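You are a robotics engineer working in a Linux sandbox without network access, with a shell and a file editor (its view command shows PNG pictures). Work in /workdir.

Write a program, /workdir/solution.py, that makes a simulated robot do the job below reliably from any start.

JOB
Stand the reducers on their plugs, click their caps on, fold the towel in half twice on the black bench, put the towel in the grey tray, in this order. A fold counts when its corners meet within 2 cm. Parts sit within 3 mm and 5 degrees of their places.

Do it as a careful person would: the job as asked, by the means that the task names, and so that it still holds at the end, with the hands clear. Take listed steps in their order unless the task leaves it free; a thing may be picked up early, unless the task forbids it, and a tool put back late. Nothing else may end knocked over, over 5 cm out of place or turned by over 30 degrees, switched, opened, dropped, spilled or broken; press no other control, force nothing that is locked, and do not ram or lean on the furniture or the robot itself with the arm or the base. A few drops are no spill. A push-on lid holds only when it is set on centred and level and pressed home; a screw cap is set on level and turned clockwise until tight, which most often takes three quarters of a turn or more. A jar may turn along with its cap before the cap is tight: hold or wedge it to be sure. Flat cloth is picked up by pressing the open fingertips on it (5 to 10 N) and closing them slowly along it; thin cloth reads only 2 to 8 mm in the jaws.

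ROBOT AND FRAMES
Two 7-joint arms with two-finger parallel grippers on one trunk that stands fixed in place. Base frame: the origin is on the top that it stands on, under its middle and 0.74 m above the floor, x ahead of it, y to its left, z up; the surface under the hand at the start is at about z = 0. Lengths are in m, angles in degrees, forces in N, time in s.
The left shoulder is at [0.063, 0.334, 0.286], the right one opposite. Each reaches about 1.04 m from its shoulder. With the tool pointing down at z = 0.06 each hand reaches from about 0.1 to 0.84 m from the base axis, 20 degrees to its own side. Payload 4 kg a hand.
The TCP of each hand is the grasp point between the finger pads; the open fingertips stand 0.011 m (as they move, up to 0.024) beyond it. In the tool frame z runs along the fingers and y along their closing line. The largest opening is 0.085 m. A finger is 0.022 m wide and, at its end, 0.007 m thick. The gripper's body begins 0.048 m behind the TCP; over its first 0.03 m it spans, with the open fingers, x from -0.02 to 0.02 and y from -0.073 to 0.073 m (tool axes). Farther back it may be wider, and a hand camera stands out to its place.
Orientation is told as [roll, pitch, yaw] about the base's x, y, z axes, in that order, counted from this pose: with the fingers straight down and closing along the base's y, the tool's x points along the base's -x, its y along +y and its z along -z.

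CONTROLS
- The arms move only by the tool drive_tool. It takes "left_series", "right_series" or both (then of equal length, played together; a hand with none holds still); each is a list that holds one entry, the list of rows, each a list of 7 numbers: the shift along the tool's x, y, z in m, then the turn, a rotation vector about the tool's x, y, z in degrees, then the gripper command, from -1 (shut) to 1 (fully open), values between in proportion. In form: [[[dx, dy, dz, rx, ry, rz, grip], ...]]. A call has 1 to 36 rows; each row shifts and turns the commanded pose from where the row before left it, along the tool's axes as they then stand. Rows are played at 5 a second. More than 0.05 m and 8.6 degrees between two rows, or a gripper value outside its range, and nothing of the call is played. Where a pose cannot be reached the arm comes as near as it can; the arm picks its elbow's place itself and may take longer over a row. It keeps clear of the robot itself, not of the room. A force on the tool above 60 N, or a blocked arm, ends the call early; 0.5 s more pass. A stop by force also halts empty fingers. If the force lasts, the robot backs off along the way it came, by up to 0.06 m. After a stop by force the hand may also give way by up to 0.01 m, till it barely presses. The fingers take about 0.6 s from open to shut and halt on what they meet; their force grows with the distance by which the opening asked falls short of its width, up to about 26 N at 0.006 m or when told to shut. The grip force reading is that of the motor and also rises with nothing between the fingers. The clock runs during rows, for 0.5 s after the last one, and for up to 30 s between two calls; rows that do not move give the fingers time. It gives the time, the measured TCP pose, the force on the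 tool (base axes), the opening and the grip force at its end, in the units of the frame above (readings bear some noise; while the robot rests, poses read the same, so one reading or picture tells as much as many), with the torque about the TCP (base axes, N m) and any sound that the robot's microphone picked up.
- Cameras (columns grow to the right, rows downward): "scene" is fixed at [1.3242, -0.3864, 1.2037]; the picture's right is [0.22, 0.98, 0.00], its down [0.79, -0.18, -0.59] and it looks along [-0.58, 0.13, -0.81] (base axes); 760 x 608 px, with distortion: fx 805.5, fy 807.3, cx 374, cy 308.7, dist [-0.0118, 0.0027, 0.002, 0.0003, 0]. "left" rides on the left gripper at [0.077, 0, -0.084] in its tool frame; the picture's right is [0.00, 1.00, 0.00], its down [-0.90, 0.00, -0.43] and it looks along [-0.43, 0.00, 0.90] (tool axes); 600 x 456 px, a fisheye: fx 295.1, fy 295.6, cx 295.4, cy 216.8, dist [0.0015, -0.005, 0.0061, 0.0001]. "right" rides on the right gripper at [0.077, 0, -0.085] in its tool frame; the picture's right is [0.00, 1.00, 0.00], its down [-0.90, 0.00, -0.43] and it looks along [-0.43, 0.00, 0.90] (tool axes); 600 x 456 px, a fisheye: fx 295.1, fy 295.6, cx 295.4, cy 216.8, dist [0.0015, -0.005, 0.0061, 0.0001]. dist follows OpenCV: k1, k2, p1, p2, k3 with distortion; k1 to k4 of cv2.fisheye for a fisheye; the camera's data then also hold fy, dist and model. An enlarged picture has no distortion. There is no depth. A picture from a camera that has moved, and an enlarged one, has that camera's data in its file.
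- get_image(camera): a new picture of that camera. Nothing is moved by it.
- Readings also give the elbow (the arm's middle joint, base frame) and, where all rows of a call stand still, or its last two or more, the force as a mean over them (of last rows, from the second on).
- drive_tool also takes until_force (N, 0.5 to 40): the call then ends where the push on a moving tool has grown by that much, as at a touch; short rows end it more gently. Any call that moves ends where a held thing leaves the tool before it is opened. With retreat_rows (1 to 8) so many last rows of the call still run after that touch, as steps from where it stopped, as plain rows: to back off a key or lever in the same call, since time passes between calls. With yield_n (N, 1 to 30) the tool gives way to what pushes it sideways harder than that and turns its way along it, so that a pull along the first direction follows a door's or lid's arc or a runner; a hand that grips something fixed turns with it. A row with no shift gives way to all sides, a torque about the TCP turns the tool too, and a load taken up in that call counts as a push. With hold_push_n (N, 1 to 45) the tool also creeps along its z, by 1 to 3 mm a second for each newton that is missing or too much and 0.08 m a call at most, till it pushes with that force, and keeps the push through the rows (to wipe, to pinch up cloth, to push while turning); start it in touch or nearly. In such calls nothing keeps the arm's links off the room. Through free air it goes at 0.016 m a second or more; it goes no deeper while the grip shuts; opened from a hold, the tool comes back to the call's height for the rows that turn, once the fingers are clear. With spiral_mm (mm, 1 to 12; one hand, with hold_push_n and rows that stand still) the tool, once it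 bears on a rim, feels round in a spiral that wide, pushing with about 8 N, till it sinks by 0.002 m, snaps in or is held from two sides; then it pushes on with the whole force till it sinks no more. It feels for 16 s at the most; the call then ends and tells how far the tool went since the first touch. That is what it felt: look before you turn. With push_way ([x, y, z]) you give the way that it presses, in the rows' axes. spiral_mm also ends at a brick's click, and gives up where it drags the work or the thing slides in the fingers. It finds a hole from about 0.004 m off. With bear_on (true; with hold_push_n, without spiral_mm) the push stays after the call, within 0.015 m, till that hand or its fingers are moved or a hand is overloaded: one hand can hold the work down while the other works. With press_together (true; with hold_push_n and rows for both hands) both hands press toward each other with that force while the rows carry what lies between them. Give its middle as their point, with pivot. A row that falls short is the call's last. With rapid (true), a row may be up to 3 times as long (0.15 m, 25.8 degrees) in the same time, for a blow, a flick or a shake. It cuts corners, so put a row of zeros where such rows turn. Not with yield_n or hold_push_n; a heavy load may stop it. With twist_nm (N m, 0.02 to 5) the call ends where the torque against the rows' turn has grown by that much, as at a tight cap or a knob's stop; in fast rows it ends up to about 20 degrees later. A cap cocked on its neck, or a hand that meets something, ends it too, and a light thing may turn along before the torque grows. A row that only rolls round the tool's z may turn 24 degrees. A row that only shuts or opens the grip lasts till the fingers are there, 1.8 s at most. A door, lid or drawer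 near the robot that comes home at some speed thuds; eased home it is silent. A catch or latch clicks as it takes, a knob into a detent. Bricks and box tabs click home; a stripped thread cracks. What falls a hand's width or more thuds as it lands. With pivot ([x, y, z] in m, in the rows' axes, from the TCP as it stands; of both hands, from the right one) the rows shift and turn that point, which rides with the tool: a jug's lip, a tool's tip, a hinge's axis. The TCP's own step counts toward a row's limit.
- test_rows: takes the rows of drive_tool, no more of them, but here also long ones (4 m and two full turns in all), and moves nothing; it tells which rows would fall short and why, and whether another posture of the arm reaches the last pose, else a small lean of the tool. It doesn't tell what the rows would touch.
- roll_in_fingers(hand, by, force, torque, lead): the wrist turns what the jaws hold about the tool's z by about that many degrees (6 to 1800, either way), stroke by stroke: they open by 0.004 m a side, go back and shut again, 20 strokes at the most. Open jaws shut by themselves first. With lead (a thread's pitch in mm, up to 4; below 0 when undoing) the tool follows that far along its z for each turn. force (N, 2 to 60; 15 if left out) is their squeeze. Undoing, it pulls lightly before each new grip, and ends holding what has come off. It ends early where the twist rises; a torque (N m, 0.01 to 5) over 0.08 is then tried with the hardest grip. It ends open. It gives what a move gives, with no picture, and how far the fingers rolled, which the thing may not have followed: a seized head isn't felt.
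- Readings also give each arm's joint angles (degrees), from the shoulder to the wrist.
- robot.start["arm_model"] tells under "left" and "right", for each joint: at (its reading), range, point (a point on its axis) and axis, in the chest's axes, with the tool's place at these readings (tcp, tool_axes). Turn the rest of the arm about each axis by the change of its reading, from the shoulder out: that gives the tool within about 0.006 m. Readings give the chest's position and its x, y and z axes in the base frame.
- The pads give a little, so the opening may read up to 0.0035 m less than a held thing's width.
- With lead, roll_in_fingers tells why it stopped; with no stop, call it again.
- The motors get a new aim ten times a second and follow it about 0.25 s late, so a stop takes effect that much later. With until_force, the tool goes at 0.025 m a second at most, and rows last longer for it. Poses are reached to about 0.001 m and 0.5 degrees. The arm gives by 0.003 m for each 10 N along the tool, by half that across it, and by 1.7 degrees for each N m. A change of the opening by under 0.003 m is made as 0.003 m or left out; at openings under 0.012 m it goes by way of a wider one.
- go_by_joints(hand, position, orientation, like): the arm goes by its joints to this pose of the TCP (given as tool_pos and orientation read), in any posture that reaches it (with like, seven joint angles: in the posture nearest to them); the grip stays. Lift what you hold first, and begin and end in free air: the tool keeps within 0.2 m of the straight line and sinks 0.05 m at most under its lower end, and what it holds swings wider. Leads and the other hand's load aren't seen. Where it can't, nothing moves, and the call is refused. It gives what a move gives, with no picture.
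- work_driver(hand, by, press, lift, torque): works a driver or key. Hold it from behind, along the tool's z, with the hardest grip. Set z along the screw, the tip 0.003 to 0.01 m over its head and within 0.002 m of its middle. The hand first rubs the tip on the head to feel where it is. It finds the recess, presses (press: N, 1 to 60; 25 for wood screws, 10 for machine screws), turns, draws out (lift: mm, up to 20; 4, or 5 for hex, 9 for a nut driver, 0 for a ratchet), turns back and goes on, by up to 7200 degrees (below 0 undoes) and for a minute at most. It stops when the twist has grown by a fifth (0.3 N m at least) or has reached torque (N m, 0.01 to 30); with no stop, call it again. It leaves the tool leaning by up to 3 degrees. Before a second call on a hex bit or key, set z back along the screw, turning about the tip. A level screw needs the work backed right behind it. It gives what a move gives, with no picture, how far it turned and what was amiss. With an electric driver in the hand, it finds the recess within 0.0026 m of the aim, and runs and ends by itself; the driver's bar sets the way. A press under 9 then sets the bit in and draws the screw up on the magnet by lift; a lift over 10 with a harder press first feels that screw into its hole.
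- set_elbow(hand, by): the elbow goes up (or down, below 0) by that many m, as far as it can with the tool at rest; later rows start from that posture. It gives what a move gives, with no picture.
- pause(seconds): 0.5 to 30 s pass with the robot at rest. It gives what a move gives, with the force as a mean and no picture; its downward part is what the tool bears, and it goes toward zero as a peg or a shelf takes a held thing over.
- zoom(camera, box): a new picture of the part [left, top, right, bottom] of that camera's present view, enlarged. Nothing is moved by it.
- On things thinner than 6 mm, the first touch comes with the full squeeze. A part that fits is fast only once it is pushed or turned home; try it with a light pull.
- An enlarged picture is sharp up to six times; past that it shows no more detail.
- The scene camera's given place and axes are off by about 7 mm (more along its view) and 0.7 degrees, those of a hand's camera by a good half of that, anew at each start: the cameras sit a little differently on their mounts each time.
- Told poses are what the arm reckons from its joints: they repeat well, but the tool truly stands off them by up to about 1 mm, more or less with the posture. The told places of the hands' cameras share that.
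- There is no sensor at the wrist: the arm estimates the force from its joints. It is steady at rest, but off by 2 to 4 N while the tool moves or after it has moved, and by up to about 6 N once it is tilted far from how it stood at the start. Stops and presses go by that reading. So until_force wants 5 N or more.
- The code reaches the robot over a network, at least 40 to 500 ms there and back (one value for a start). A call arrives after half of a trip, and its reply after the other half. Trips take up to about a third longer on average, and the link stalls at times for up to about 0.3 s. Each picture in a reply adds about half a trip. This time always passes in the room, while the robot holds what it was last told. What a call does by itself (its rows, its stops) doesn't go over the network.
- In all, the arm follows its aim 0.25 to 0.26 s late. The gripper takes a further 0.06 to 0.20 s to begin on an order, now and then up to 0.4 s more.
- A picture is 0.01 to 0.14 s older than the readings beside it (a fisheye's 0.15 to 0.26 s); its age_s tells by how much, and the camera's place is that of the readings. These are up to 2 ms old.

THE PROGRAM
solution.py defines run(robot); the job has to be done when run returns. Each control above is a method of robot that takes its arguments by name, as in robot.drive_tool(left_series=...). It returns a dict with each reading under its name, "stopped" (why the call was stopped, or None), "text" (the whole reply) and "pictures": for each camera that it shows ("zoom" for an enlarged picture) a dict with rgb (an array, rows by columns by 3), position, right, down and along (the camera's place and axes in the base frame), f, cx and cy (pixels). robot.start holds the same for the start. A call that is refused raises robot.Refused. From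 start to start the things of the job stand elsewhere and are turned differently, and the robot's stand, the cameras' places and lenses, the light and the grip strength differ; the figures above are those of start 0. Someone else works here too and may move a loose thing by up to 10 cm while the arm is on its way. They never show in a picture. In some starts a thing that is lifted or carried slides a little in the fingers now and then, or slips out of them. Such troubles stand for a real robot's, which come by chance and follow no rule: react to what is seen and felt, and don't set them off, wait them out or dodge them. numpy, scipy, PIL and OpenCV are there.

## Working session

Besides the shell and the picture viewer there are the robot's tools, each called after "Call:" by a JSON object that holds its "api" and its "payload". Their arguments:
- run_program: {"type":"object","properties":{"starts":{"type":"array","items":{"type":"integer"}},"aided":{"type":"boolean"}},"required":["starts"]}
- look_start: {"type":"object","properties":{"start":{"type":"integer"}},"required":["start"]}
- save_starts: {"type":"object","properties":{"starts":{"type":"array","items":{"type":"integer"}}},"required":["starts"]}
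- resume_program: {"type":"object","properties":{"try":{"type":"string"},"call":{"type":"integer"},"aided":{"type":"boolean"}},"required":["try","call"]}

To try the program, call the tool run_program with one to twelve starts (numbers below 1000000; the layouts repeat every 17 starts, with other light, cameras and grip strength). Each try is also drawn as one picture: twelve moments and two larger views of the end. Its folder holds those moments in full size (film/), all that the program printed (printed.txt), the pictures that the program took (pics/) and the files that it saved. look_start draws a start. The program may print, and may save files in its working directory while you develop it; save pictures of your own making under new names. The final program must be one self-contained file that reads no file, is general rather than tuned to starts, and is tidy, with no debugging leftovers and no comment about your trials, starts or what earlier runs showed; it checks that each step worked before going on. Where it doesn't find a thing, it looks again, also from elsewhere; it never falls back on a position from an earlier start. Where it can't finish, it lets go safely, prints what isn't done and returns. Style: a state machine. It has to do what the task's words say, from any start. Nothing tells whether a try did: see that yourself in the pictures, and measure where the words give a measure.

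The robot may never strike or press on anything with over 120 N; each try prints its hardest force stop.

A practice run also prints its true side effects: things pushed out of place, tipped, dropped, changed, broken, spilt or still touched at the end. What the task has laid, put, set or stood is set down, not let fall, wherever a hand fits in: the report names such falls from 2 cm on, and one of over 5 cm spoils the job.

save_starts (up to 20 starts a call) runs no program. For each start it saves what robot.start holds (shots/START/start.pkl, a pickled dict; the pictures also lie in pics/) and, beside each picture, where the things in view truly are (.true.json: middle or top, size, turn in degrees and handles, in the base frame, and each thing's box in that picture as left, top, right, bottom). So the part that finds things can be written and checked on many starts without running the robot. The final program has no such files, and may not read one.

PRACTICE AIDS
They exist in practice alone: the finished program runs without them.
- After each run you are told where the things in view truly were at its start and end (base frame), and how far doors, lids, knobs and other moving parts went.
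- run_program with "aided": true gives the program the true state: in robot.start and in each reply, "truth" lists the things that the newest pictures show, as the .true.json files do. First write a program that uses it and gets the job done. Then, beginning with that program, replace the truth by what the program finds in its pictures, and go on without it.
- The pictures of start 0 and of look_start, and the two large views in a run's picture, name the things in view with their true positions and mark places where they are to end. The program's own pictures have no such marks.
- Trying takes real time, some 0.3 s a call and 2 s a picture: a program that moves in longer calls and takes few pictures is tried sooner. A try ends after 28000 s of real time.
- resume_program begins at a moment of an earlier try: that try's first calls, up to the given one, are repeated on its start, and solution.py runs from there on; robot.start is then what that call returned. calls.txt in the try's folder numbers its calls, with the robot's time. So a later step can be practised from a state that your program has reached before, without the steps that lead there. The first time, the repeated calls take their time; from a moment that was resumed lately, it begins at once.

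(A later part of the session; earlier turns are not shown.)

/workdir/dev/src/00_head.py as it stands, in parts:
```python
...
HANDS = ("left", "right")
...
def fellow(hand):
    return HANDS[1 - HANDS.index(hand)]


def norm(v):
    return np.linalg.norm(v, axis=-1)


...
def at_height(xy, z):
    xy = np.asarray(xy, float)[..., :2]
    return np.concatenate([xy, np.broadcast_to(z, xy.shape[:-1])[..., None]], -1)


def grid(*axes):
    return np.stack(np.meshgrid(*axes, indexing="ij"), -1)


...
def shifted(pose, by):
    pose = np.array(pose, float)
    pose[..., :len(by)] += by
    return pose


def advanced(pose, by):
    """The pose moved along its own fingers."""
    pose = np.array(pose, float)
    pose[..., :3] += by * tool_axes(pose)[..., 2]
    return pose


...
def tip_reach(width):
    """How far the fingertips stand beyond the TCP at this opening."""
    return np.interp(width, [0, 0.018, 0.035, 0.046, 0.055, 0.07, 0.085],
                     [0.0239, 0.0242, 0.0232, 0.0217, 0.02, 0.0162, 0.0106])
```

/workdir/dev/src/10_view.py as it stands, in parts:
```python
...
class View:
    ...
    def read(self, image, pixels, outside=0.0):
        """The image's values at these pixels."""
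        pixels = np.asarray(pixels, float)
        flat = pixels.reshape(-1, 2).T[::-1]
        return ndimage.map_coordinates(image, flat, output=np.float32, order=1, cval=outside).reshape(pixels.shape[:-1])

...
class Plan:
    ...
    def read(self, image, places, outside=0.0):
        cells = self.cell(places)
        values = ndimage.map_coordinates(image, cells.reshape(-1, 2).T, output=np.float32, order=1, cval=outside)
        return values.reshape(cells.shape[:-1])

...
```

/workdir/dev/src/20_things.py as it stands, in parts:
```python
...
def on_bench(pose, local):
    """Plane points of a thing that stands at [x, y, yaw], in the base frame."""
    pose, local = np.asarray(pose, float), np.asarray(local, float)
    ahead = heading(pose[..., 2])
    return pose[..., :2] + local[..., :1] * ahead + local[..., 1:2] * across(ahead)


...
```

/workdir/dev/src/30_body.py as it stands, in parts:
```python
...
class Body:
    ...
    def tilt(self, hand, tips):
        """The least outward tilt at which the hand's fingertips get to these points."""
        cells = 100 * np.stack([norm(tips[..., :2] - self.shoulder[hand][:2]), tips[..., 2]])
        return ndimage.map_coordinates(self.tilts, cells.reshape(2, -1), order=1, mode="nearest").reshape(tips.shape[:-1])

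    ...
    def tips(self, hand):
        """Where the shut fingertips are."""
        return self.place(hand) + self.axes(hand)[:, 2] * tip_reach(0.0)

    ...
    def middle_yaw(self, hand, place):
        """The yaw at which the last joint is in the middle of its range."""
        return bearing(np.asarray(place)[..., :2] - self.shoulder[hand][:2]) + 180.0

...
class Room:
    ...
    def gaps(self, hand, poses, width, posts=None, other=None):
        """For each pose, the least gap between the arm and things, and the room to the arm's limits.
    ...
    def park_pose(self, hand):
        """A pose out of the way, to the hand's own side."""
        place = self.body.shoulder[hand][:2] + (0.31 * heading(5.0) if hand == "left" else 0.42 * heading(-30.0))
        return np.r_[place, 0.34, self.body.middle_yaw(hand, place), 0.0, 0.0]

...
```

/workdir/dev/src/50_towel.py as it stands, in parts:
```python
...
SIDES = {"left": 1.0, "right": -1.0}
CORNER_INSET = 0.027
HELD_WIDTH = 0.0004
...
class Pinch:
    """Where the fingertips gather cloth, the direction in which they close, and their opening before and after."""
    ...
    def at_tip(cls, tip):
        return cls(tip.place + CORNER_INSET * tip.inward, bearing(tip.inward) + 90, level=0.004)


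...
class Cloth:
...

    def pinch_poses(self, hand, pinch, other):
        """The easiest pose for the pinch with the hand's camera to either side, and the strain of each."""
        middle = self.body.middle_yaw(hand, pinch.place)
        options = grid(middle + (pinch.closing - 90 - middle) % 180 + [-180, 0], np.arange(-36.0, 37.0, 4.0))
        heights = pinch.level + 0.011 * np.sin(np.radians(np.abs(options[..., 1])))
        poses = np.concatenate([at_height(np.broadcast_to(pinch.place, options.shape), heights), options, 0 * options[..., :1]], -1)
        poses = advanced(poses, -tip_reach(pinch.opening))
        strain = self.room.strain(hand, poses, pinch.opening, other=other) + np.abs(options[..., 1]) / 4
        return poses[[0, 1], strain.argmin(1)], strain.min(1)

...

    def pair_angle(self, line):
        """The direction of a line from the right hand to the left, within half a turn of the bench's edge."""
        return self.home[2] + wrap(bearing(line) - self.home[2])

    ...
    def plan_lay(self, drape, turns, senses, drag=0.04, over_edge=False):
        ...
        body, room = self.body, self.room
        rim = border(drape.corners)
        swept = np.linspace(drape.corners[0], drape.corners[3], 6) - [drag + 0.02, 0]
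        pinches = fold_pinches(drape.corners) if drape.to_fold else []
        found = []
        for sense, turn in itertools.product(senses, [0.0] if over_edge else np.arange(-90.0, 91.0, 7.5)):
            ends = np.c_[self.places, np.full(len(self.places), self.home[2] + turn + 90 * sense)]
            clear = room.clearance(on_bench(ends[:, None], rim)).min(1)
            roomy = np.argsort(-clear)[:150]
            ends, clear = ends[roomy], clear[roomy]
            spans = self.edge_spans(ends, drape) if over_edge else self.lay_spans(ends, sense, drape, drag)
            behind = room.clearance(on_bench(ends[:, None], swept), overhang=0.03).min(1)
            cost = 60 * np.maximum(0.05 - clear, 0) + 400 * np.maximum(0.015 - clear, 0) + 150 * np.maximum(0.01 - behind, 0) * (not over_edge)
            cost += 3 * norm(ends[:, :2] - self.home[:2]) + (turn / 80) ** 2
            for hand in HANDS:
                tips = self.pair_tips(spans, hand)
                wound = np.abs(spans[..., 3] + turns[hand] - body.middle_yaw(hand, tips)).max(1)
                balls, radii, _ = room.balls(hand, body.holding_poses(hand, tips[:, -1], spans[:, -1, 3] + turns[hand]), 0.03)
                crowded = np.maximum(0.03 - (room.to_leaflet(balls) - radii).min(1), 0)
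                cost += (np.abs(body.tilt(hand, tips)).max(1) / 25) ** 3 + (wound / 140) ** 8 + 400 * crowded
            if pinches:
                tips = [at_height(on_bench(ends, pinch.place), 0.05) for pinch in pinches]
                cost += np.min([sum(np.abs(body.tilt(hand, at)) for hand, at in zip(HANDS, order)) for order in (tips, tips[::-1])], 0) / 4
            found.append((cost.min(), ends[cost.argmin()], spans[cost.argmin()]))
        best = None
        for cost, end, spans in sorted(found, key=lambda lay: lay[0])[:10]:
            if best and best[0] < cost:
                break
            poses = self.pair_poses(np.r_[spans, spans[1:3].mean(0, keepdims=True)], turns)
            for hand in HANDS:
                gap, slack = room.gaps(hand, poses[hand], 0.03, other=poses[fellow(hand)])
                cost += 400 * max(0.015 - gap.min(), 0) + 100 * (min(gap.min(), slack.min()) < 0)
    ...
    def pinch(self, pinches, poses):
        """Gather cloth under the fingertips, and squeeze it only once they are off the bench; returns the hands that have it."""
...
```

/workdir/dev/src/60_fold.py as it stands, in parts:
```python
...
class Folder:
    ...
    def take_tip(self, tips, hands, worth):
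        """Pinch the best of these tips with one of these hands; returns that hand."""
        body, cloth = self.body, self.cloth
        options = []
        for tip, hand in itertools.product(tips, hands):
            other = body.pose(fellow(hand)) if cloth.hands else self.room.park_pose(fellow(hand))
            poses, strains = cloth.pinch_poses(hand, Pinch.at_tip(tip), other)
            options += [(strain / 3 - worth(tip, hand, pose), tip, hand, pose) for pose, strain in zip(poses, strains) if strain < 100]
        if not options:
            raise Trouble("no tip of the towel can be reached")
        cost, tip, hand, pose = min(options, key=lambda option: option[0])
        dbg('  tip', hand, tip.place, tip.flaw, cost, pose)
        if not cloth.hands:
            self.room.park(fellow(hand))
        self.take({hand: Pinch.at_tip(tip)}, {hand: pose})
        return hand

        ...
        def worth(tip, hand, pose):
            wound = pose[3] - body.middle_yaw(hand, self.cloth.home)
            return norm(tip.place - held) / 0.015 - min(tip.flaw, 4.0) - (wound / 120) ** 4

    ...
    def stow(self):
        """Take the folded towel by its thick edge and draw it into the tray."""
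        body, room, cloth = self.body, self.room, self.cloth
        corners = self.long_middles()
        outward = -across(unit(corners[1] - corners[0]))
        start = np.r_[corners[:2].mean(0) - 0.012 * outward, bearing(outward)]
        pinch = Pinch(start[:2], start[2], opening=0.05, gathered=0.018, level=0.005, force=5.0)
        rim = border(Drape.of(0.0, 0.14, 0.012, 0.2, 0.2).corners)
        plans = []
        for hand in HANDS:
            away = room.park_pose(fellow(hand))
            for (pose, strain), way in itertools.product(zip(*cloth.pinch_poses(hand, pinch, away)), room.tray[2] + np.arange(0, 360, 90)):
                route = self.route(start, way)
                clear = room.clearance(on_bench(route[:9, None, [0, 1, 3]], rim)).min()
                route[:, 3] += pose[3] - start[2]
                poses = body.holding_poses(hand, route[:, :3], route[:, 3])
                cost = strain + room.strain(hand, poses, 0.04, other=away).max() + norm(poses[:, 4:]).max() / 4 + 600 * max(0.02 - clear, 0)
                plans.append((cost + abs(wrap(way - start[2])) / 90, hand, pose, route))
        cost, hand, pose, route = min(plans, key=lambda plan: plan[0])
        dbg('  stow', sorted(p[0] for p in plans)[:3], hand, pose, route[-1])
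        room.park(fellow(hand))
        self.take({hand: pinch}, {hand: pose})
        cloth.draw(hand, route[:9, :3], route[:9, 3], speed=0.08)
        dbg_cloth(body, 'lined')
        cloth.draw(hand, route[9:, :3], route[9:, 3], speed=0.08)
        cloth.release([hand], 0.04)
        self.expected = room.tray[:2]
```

View /workdir/view/t.png

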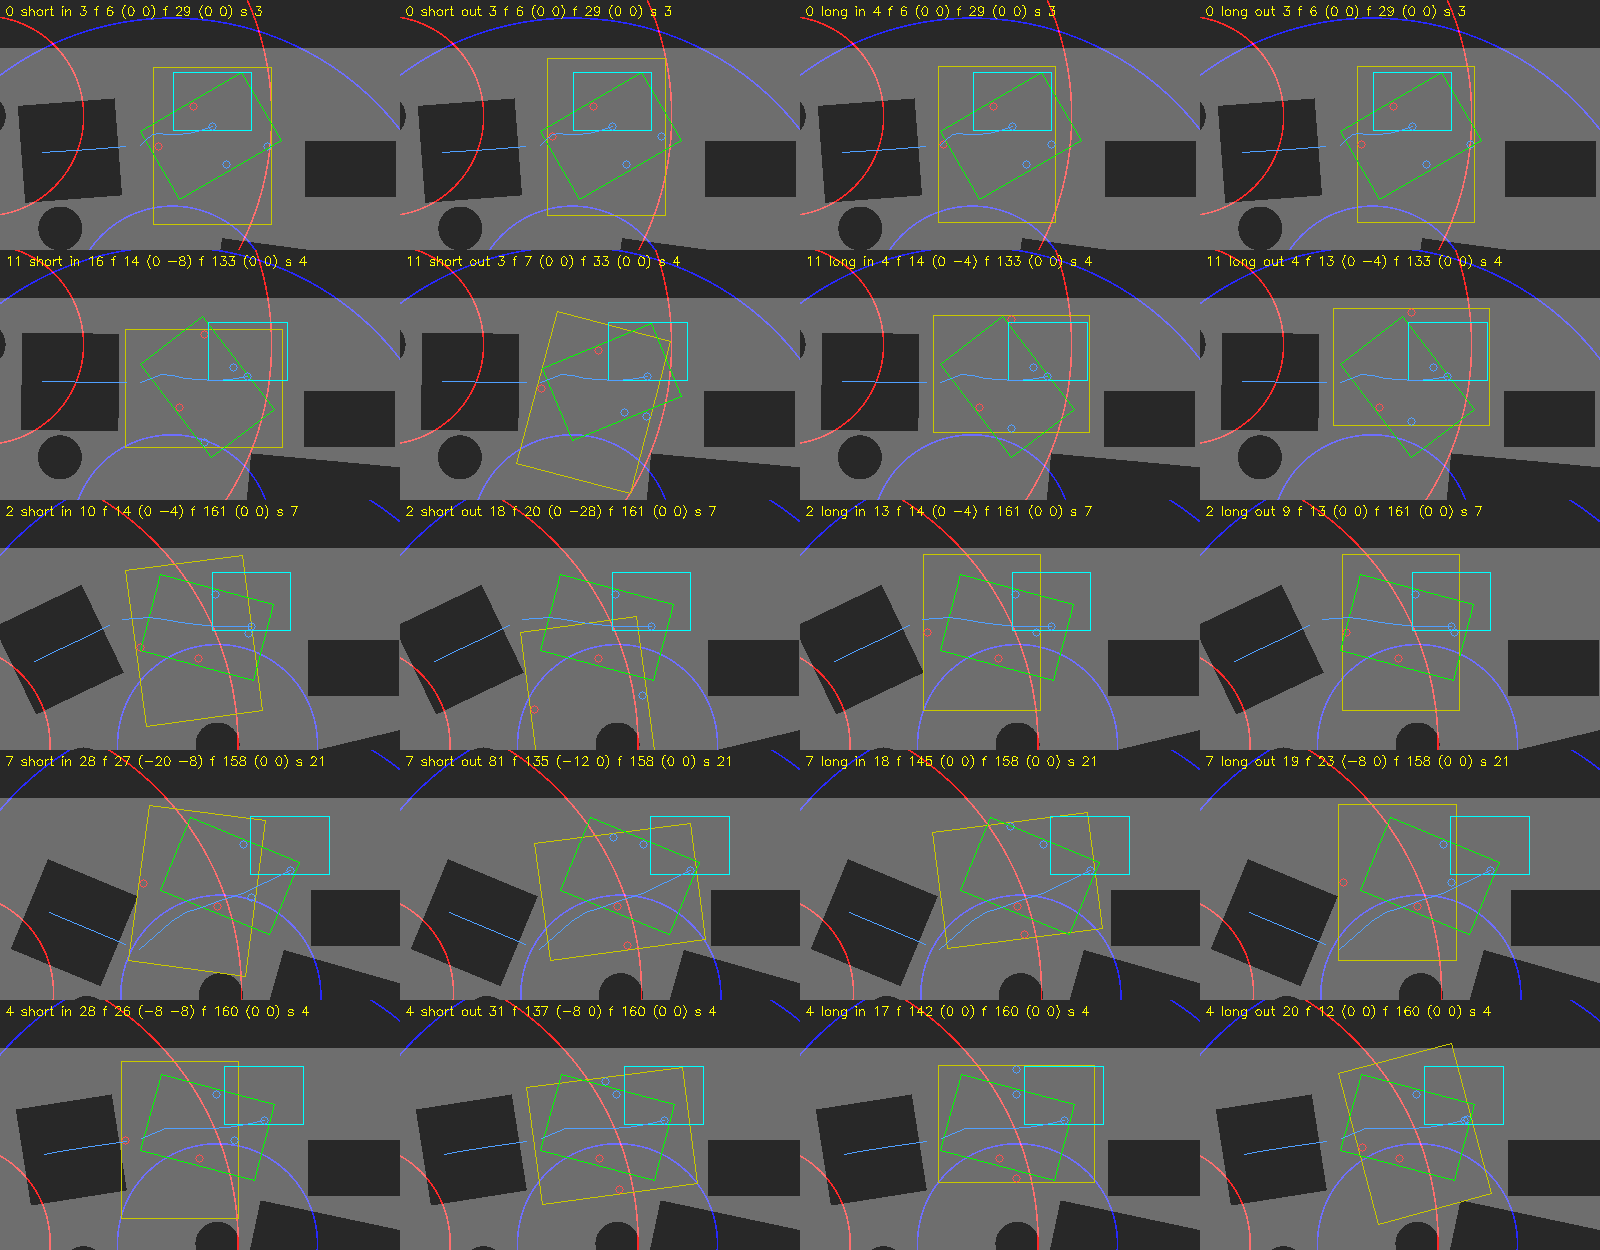

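```bash
cd /workdir && python3 - <<'EOF'
p='/workdir/dev/src/50_towel.py'; s=open(p).read()
a=s.index('    def pinch_poses('); b=s.index('    def pair_angle(')
s=s[:a]+'''    def pinch_poses(self, hand, pinch, other, yaws=None):
        """The easiest pose for the pinch at each yaw, by default with the camera to either side, and its strain."""
        middle = self.body.middle_yaw(hand, pinch.place)
        options = grid(yaws or middle + (pinch.closing - 90 - middle) % 180 + [-180, 0], np.arange(-36.0, 37.0, 4.0))
        heights = pinch.level + 0.011 * np.sin(np.radians(np.abs(options[..., 1])))
        poses = np.concatenate([at_height(np.broadcast_to(pinch.place, options.shape), heights), options, 0 * options[..., :1]], -1)
        poses = advanced(poses, -tip_reach(pinch.opening))
        strains = self.room.strain(hand, poses, pinch.opening, other=other) + np.abs(options[..., 1]) / 4
        return [(row[strain.argmin()], strain.min()) for row, strain in zip(poses, strains)]

    def pair_options(self, pinches):
        """The ways to make two pinches at once, the easiest first: strain, and for each hand its pinch and pose."""
        room, found = self.room, []
        for shared in (dict(zip(HANDS, pinches)), dict(zip(HANDS, pinches[::-1]))):
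            line = shared["left"].place - shared["right"].place
            angle, width = self.pair_angle(line), shared["left"].opening
            choices = [self.pinch_poses(hand, shared[hand], room.park_pose(fellow(hand)), [angle + BACK_TO_BACK[hand]] if norm(line) < CLOSE else None)
                       for hand in HANDS]
            for (left, left_strain), (right, right_strain) in itertools.product(*choices):
                poses = {"left": left, "right": right}
                gap = room.gaps("left", np.array([left, shifted(left, [0, 0, 0.06])]), width, other=right)[0].min()
                crowded = max(min(room.gaps("left", left, width, other=room.park_pose("right"))[0], 0.02) - gap, 0.0)
                strain = left_strain + right_strain + 400 * crowded + 100 * (gap < 0) + ((angle - self.home[2]) / 70) ** 4
                for hand in HANDS:
                    strain += ((poses[hand][3] + self.home[2] - angle - self.body.middle_yaw(hand, self.home)) / 150) ** 8
                found.append((strain, shared, poses))
        return sorted(found, key=lambda option: option[0])

    def rough_strain(self, left, right):
        """A quick guess at the strain of pinching at these places."""
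        strain, angle = 0.0, self.pair_angle(left - right)
        for hand, places in zip(HANDS, (left, right)):
            wound = (angle + BACK_TO_BACK[hand] - self.body.middle_yaw(hand, places)) * (norm(left - right) < CLOSE)
            strain += np.abs(self.body.tilt(hand, at_height(places, 0.05))) / 4 + (wound / 145) ** 8 + 100 * (np.abs(wound) > 190)
        return strain + ((angle - self.home[2]) / 70) ** 4

'''+s[b:]
s=s.replace('''                tips = [at_height(on_bench(ends, pinch.place), 0.05) for pinch in pinches]
                cost += np.min([sum(np.abs(body.tilt(hand, at)) for hand, at in zip(HANDS, order)) for order in (tips, tips[::-1])], 0) / 4
''','''                first, second = (on_bench(ends, pinch.place) for pinch in pinches)
                cost += np.minimum(self.rough_strain(first, second), self.rough_strain(second, first)) / 2
''')
s=s.replace('''CORNER_INSET''','''BACK_TO_BACK = {"left": 180.0, "right": 0.0}
CLOSE = 0.2
CORNER_INSET''',1)
s=s.replace('''            roomy = np.argsort(-clear)[:150]
            ends, clear = ends[roomy], clear[roomy]
''','''            roomy = np.argsort(norm(ends[:, :2] - self.home[:2]) - 20 * np.minimum(clear, 0.04))[:200]
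            ends, clear = ends[roomy], clear[roomy]
''')
open(p,'w').write(s)
p='/workdir/dev/src/60_fold.py'; s=open(p).read()
s=s.replace('''            poses, strains = cloth.pinch_poses(hand, Pinch.at_tip(tip), other)
            options += [(strain / 3 - worth(tip, hand, pose), tip, hand, pose) for pose, strain in zip(poses, strains) if strain < 100]
''','''            options += [(strain / 3 - worth(tip, hand, pose), tip, hand, pose)
                        for pose, strain in cloth.pinch_poses(hand, Pinch.at_tip(tip), other) if strain < 100]
''')
s=s.replace("zip(*cloth.pinch_poses(hand, pinch, away))","cloth.pinch_poses(hand, pinch, away)")
open(p,'w').write(s)
EOF
(python3 dev/t_stow.py 0 11 2 7 4)
```

```text
(no output)
```

View /workdir/view/t.png

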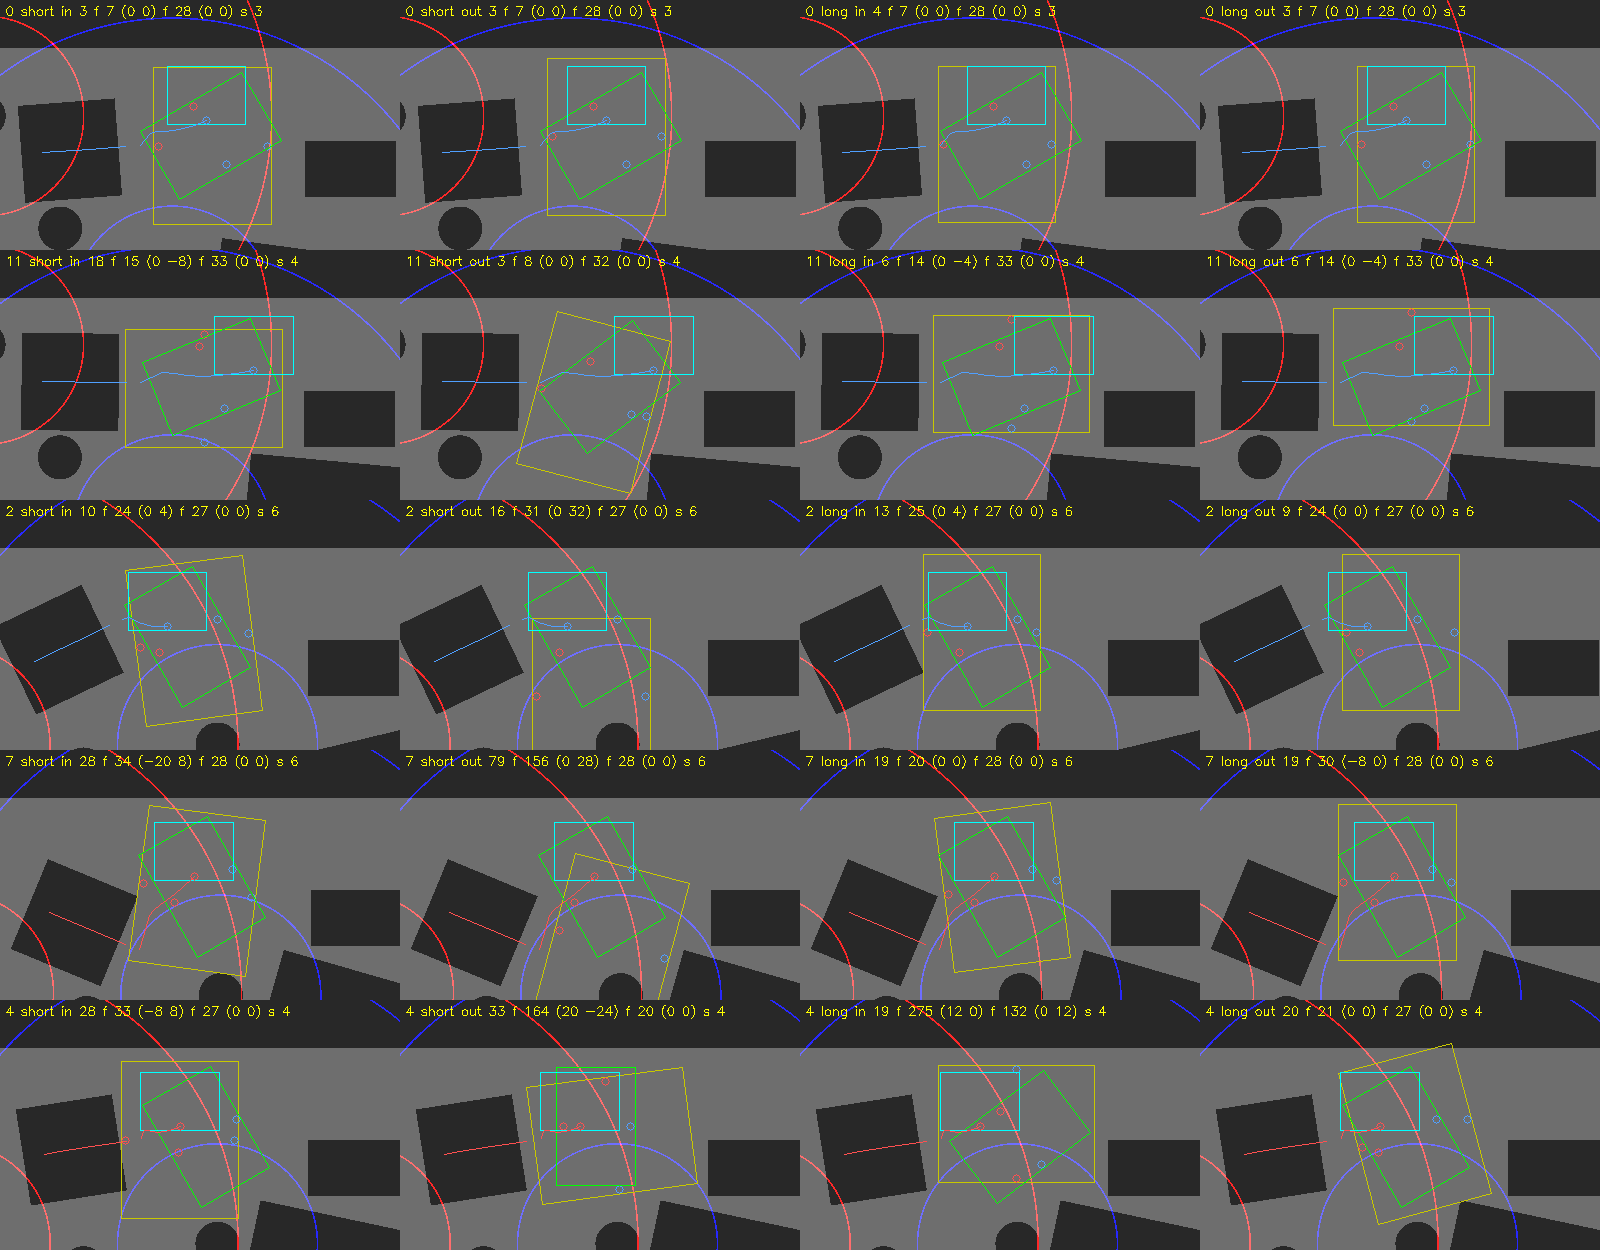

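```bash
cd /workdir; ls dev dev/src; wc -l dev/src/*; cat dev/build.sh; cat dev/h0.py dev/h1.py
```

```text
dev:
base.py
build.sh
cam0.py
crop.py
e1.py
e10.py
e11.py
e12.py
e13.py
e14.py
e15.py
e16.py
e17.py
e18.py
e19.py
e2.py
e20.py
e21.py
e22.py
e23.py
e24.py
e25.py
e26.py
e3.py
e4.py
e5.py
e6.py
e7.py
e8.py
e9.py
exp_fit.py
geo_fit.py
h0.py
h1.py
hx.py
last.sh
lib.py
src
t_find.py
t_green.py
t_lay.py
t_map.py
t_out.py
t_stow.py
t_tray.py
tile.py
x.pkl

dev/src:
00_head.py
05_dbg.py
10_view.py
20_things.py
22_bench.py
25_cloth.py
30_body.py
40_fit.py
50_towel.py
60_fold.py
80_job.py
   116 dev/src/00_head.py
    35 dev/src/05_dbg.py
   218 dev/src/10_view.py
   266 dev/src/20_things.py
    54 dev/src/22_bench.py
    90 dev/src/25_cloth.py
   301 dev/src/30_body.py
   296 dev/src/40_fit.py
   255 dev/src/50_towel.py
   236 dev/src/60_fold.py
   110 dev/src/80_job.py
  1977 total
#!/bin/bash
cd /workdir; cat dev/src/[0-8]*.py "$@" > solution.py; python3 -c "import ast;ast.parse(open('solution.py').read())"


ARM_MODEL = {'left': {'at': [25.22, 37.6, -14.8, 46.68, 9.03, 96.58, 144.01], 'range': [[-175.0, 175.0], [-126.0, 126.0], [-175.0, 175.0], [2.0, 145.0], [-175.0, 175.0], [-117.0, 117.0], [-175.0, 175.0]], 'point': [[0.06, 0.33, -0.1283], [0.0623, 0.3349, 0.0], [0.1811, 0.2859, 0.1667], [0.2935, 0.2262, 0.3344], [0.4572, 0.0995, 0.3592], [0.5422, 0.0375, 0.3713], [0.5421, 0.0374, 0.2039]], 'axis': [[0.0, 0.0, -1.0], [0.4261, 0.9047, 0.0], [0.552, -0.26, 0.7923], [0.5951, 0.7884, -0.1559], [0.8037, -0.584, 0.1144], [0.5878, 0.809, 0.0], [-0.0002, 0.0002, -1.0]], 'slides': [False, False, False, False, False, False, False], 'tcp': [0.5421, 0.0374, 0.0618], 'tool_axes': [[-1.0, 0.0002, 0.0002], [0.0002, 1.0, 0.0002], [-0.0002, 0.0002, -1.0]]}, 'right': {'at': [48.78, 22.23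, 84.63, 97.41, -22.43, 81.14, -140.96], 'range': [[-175.0, 175.0], [-126.0, 126.0], [-175.0, 175.0], [2.0, 145.0], [-175.0, 175.0], [-117.0, 117.0], [-175.0, 175.0]], 'point': [[0.06, -0.33, -0.1283], [0.064, -0.3335, 0.0], [0.1213, -0.2779, 0.1948], [0.1772, -0.2132, 0.3871], [0.3405, -0.3381, 0.3525], [0.4219, -0.404, 0.3362], [0.4219, -0.4037, 0.1687]], 'axis': [[0.0, 0.0, 1.0], [-0.7522, 0.6589, 0.0], [-0.2493, -0.2846, -0.9257], [0.5368, 0.7549, -0.3767], [-0.7671, 0.6226, 0.1544], [0.6302, 0.7764, 0.0003], [0.0001, -0.0004, 1.0]], 'slides': [False, False, False, False, False, False, False], 'tcp': [0.4219, -0.4037, 0.0267], 'tool_axes': [[-1.0, 0.0005, 0.0001], [0.0005, 1.0, 0.0004], [-0.0001, 0.0004, -1.0]]}}
STATES = {0: {'brink': [0.61552955104667, 0.021820756751670778, 495.0843523712632], 'plate': [0.6191817872004645, -0.4068737102141676, 315.0843523712632], 'leaflet': [0.32000000000000045, -0.5279999999999996, 127.33333333333333], 'tray': [0.1545, 0.12100000000000005, 49.5], 'mounts': {'scene': [0.00273, -0.001, -0.00695, -0.01023, 0.00685, -0.00478], 'left': [0.00391, 0.00157, -0.00523, -0.00255, 0.00083, -0.00179], 'right': [-0.00256, -0.00345, 0.00342, 0.00123, 0.00103, 0.00094]}}, 2: {'brink': [0.5515008352503379, -0.36373529518059533, 449.8451655787995], 'plate': [0.2506583147798529, -0.6751000821343204, 269.8451655787995], 'leaflet': [-0.03199999999999987, -0.6679999999999997, 103.33333333333333], 'tray': [0.29950000000000004, 0.061, 25.5], 'mounts': {'scene': [-0.00092, -0.0126, 0.01514, -0.00061, 0.00546, -0.00344], 'left': [0.00047, 0.00191, 0.00521, -0.00518, 0.00575, 0.01037], 'right': [0.00186, -0.00128, -0.00905, -0.00132, 0.00459, 0.00033]}}, 4: {'brink': [0.5495303784324584, -0.3622417718669547, 450.0436876344479], 'plate': [0.2497697422923277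, -0.6762787569765493, 270.0436876344479], 'leaflet': [0.03200000000000019, -0.6279999999999997, 78.0], 'tray': [0.29550000000000004, 0.03049999999999997, 9.0], 'mounts': {'scene': [0.00176, -0.00461, 0.00087, 0.01081, 0.0051, -0.0017], 'left': [6e-05, 0.00264, -0.00039, 0.00665, 0.00377, 0.00262], 'right': [0.0003, -0.00192, 0.00243, -0.01032, 0.00463, 0.00188]}}, 5: {'brink': [0.5825232132149445, -0.017992771275799735, 494.9809149831103], 'plate': [0.5829498430665201, -0.4428251456172046, 314.9809149831103], 'leaflet': [0.3800000000000005, -0.5839999999999996, 132.0], 'tray': [0.17850000000000002, 0.14499999999999996, 40.5], 'mounts': {'scene': [0.00034, -0.00325, -0.00596, -0.00719, 0.00803, -0.01019], 'left': [-0.00141, 0.00368, -0.00132, -0.0088, 0.00376, -0.00727], 'right': [0.00061, -0.00078, 0.0048, -0.00435, 0.00382, 0.00073]}}, 6: {'brink': [0.5505924915896904, -0.358192286426771, 449.8432816966134], 'plate': [0.2497219145579108, -0.6760617667635729, 269.8432816966134], 'leaflet': [0.020000000000000188, -0.6399999999999997, 102.0], 'tray': [0.29950000000000004, 0.035999999999999976, 14.25], 'mounts': {'scene': [-0.00157, -0.00934, -0.00116, 0.00722, -0.00051, -0.00128], 'left': [1e-05, 4e-05, 0.00059, -0.0006, -0.00088, -0.00139], 'right': [-0.00127, -0.00428, 0.00178, 0.00031, 0.00235, 9e-05]}}, 7: {'brink': [0.5491328217520042, -0.354002662588859, 450.0329895649788], 'plate': [0.24931665486476645, -0.6733675748427784, 270.0329895649788], 'leaflet': [0.020000000000000188, -0.6679999999999997, 74.0], 'tray': [0.23850000000000002, 0.03149999999999997, 67.5], 'mounts': {'scene': [0.00286, 0.00439, -0.00187, -0.00529, -0.00771, -0.00411], 'left': [-0.00133, -0.00052, -0.00021, 0.00258, -0.00056, -0.0075], 'right': [-0.00199, -0.00053, -0.00345, 0.00066, 0.00835, 0.00329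]}}, 8: {'brink': [0.6593563429953799, -0.02192196705513147, 495.19448874415195], 'plate': [0.6544762762765801, -0.4413155762932634, 315.19448874415195], 'leaflet': [0.4000000000000005, -0.5519999999999996, 130.0], 'tray': [0.19550000000000003, 0.14099999999999996, 73.5], 'mounts': {'scene': [0.00315, -0.00764, 0.00114, -0.00503, 0.00406, 0.00673], 'left': [0.00174, -0.00118, -0.00261, -0.00616, -0.00414, 0.00424], 'right': [0.00509, 0.00496, -0.00574, 0.00036, 0.00451, -0.00072]}}, 9: {'brink': [0.5508782358903004, -0.357409588109671, 450.395889278265], 'plate': [0.25106985575117263, -0.6756339699012116, 270.395889278265], 'leaflet': [0.020000000000000188, -0.6479999999999997, 85.33333333333333], 'tray': [0.29050000000000004, 0.07050000000000001, 60.75], 'mounts': {'scene': [0.00774, -0.00125, -0.00098, 0.00108, 0.00103, 0.0116], 'left': [0.00238, -0.00178, 0.00094, -0.0021, 0.00645, -0.00692], 'right': [0.00012, 0.00063, -0.00126, -0.00016, -0.00211, -0.00062]}}, 11: {'brink': [0.5788201078952513, -0.01380843978737789, 495.3521855370314], 'plate': [0.5830693460862996, -0.4410914276194135, 315.3521855370314], 'leaflet': [0.40800000000000053, -0.5519999999999996, 130.0], 'tray': [0.1505, 0.11600000000000005, 45.0], 'mounts': {'scene': [0.00268, -0.00781, 0.00817, -0.00292, -0.01253, -0.0031], 'left': [0.00264, -0.00219, 0.00261, 0.00101, 0.00063, -0.01169], 'right': [-0.00264, -0.00052, 0.00129, -0.00247, 0.00816, 0.00173]}}, 12: {'brink': [0.6574682519023991, -0.021098747063617695, 494.98769904347074], 'plate': [0.6541871382676028, -0.44217140850331443, 314.98769904347074], 'leaflet': [0.3920000000000005, -0.5319999999999996, 148.0], 'tray': [0.233, 0.13949999999999996, 29.25], 'mounts': {'scene': [0.00827, -0.00565, 0.00253, -0.01162, 0.012, -0.0047], 'left': [0.00253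, 0.00294, 0.00395, -0.00016, 0.00574, -0.00737], 'right': [0.00041, 0.00043, 0.0052, -0.00626, 0.00731, 0.00102]}}, 14: {'brink': [0.5810316758581151, -0.012672754916393636, 495.09756954693984], 'plate': [0.5834831961590436, -0.4414829897200133, 315.09756954693984], 'leaflet': [0.3880000000000005, -0.5519999999999996, 144.0], 'tray': [0.1555, 0.11850000000000005, 42.0], 'mounts': {'scene': [-5e-05, -0.00208, -0.00212, -0.01685, 0.01286, -0.00163], 'left': [0.00634, 0.00176, -0.00427, 0.00076, -0.00027, -0.0036], 'right': [-0.00482, -0.00292, -0.00225, -0.00713, -0.00318, -0.00564]}}, 15: {'brink': [0.5849859289276683, -0.015908287603151494, 495.38540747180036], 'plate': [0.5847258340797918, -0.4413048184163906, 315.38540747180036], 'leaflet': [0.32000000000000045, -0.5719999999999996, 128.66666666666666], 'tray': [0.17850000000000002, 0.16249999999999998, 51.75], 'mounts': {'scene': [0.0001, -0.00299, 0.00971, 0.00051, 0.00129, 0.00076], 'left': [0.00487, 0.00187, 0.00907, 0.00135, 0.00607, -0.01073], 'right': [0.00159, 0.00202, -0.00574, 0.00795, -0.00159, -0.0014]}}}
def dev_setup(robot):
    robot.start.setdefault("arm_model", ARM_MODEL)
    robot.start.setdefault("chest position", [-0.0002, -0.0, 0.2858])
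    job = Job(robot); body, room = job.body, job.room
    for h in HANDS:
        w = body.width(h)
        body.opening[h] = OPEN if w > 0.08 else 0.0 if w < 0.015 else w
    T = robot.get_image(camera='scene')['truth']
    tray = [t for t in T if 'tray' in t['name']][0]
    n = min(STATES, key=lambda n: norm(np.array(STATES[n]['tray'][:2]) - (tray.get('centre') or tray.get('top'))[:2]))
    S = STATES[n]; dbg('layout', n)
    for k in ('brink', 'plate', 'leaflet', 'tray'): setattr(room, k, np.array(S[k]))
    body.mounts = {k: np.array(v) for k, v in S['mounts'].items()}
    job.fitter.seats = [CLICKED] * 6; job.fitter.update_room()
    return job

def run(robot):
    job = dev_setup(robot); body, room = job.body, job.room
    f = Folder(body, room)
    for k in range(5):
        dbg('== round %d %.0f (%.0f)' % (k, body.reading['time'], dbg_clock()))
        f.survey()
        if f.outline.area > 0.1 and f.misfit() < 0.006: break
        if k == 4: return
        plan = f.choose_edge()
        if plan:
            f.take(*plan[:2]); f.lay(plan[2], [plan[3]])
        else:
            f.lay_by_diagonal()
    for k in range(2):
        dbg('== fold %d %.0f (%.0f)' % (k, body.reading['time'], dbg_clock()))
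        f.fold(); f.survey(); f.misfit()
    dbg('== stow %.0f (%.0f)' % (body.reading['time'], dbg_clock()))
    f.stow(); f.survey(); f.misfit()
```

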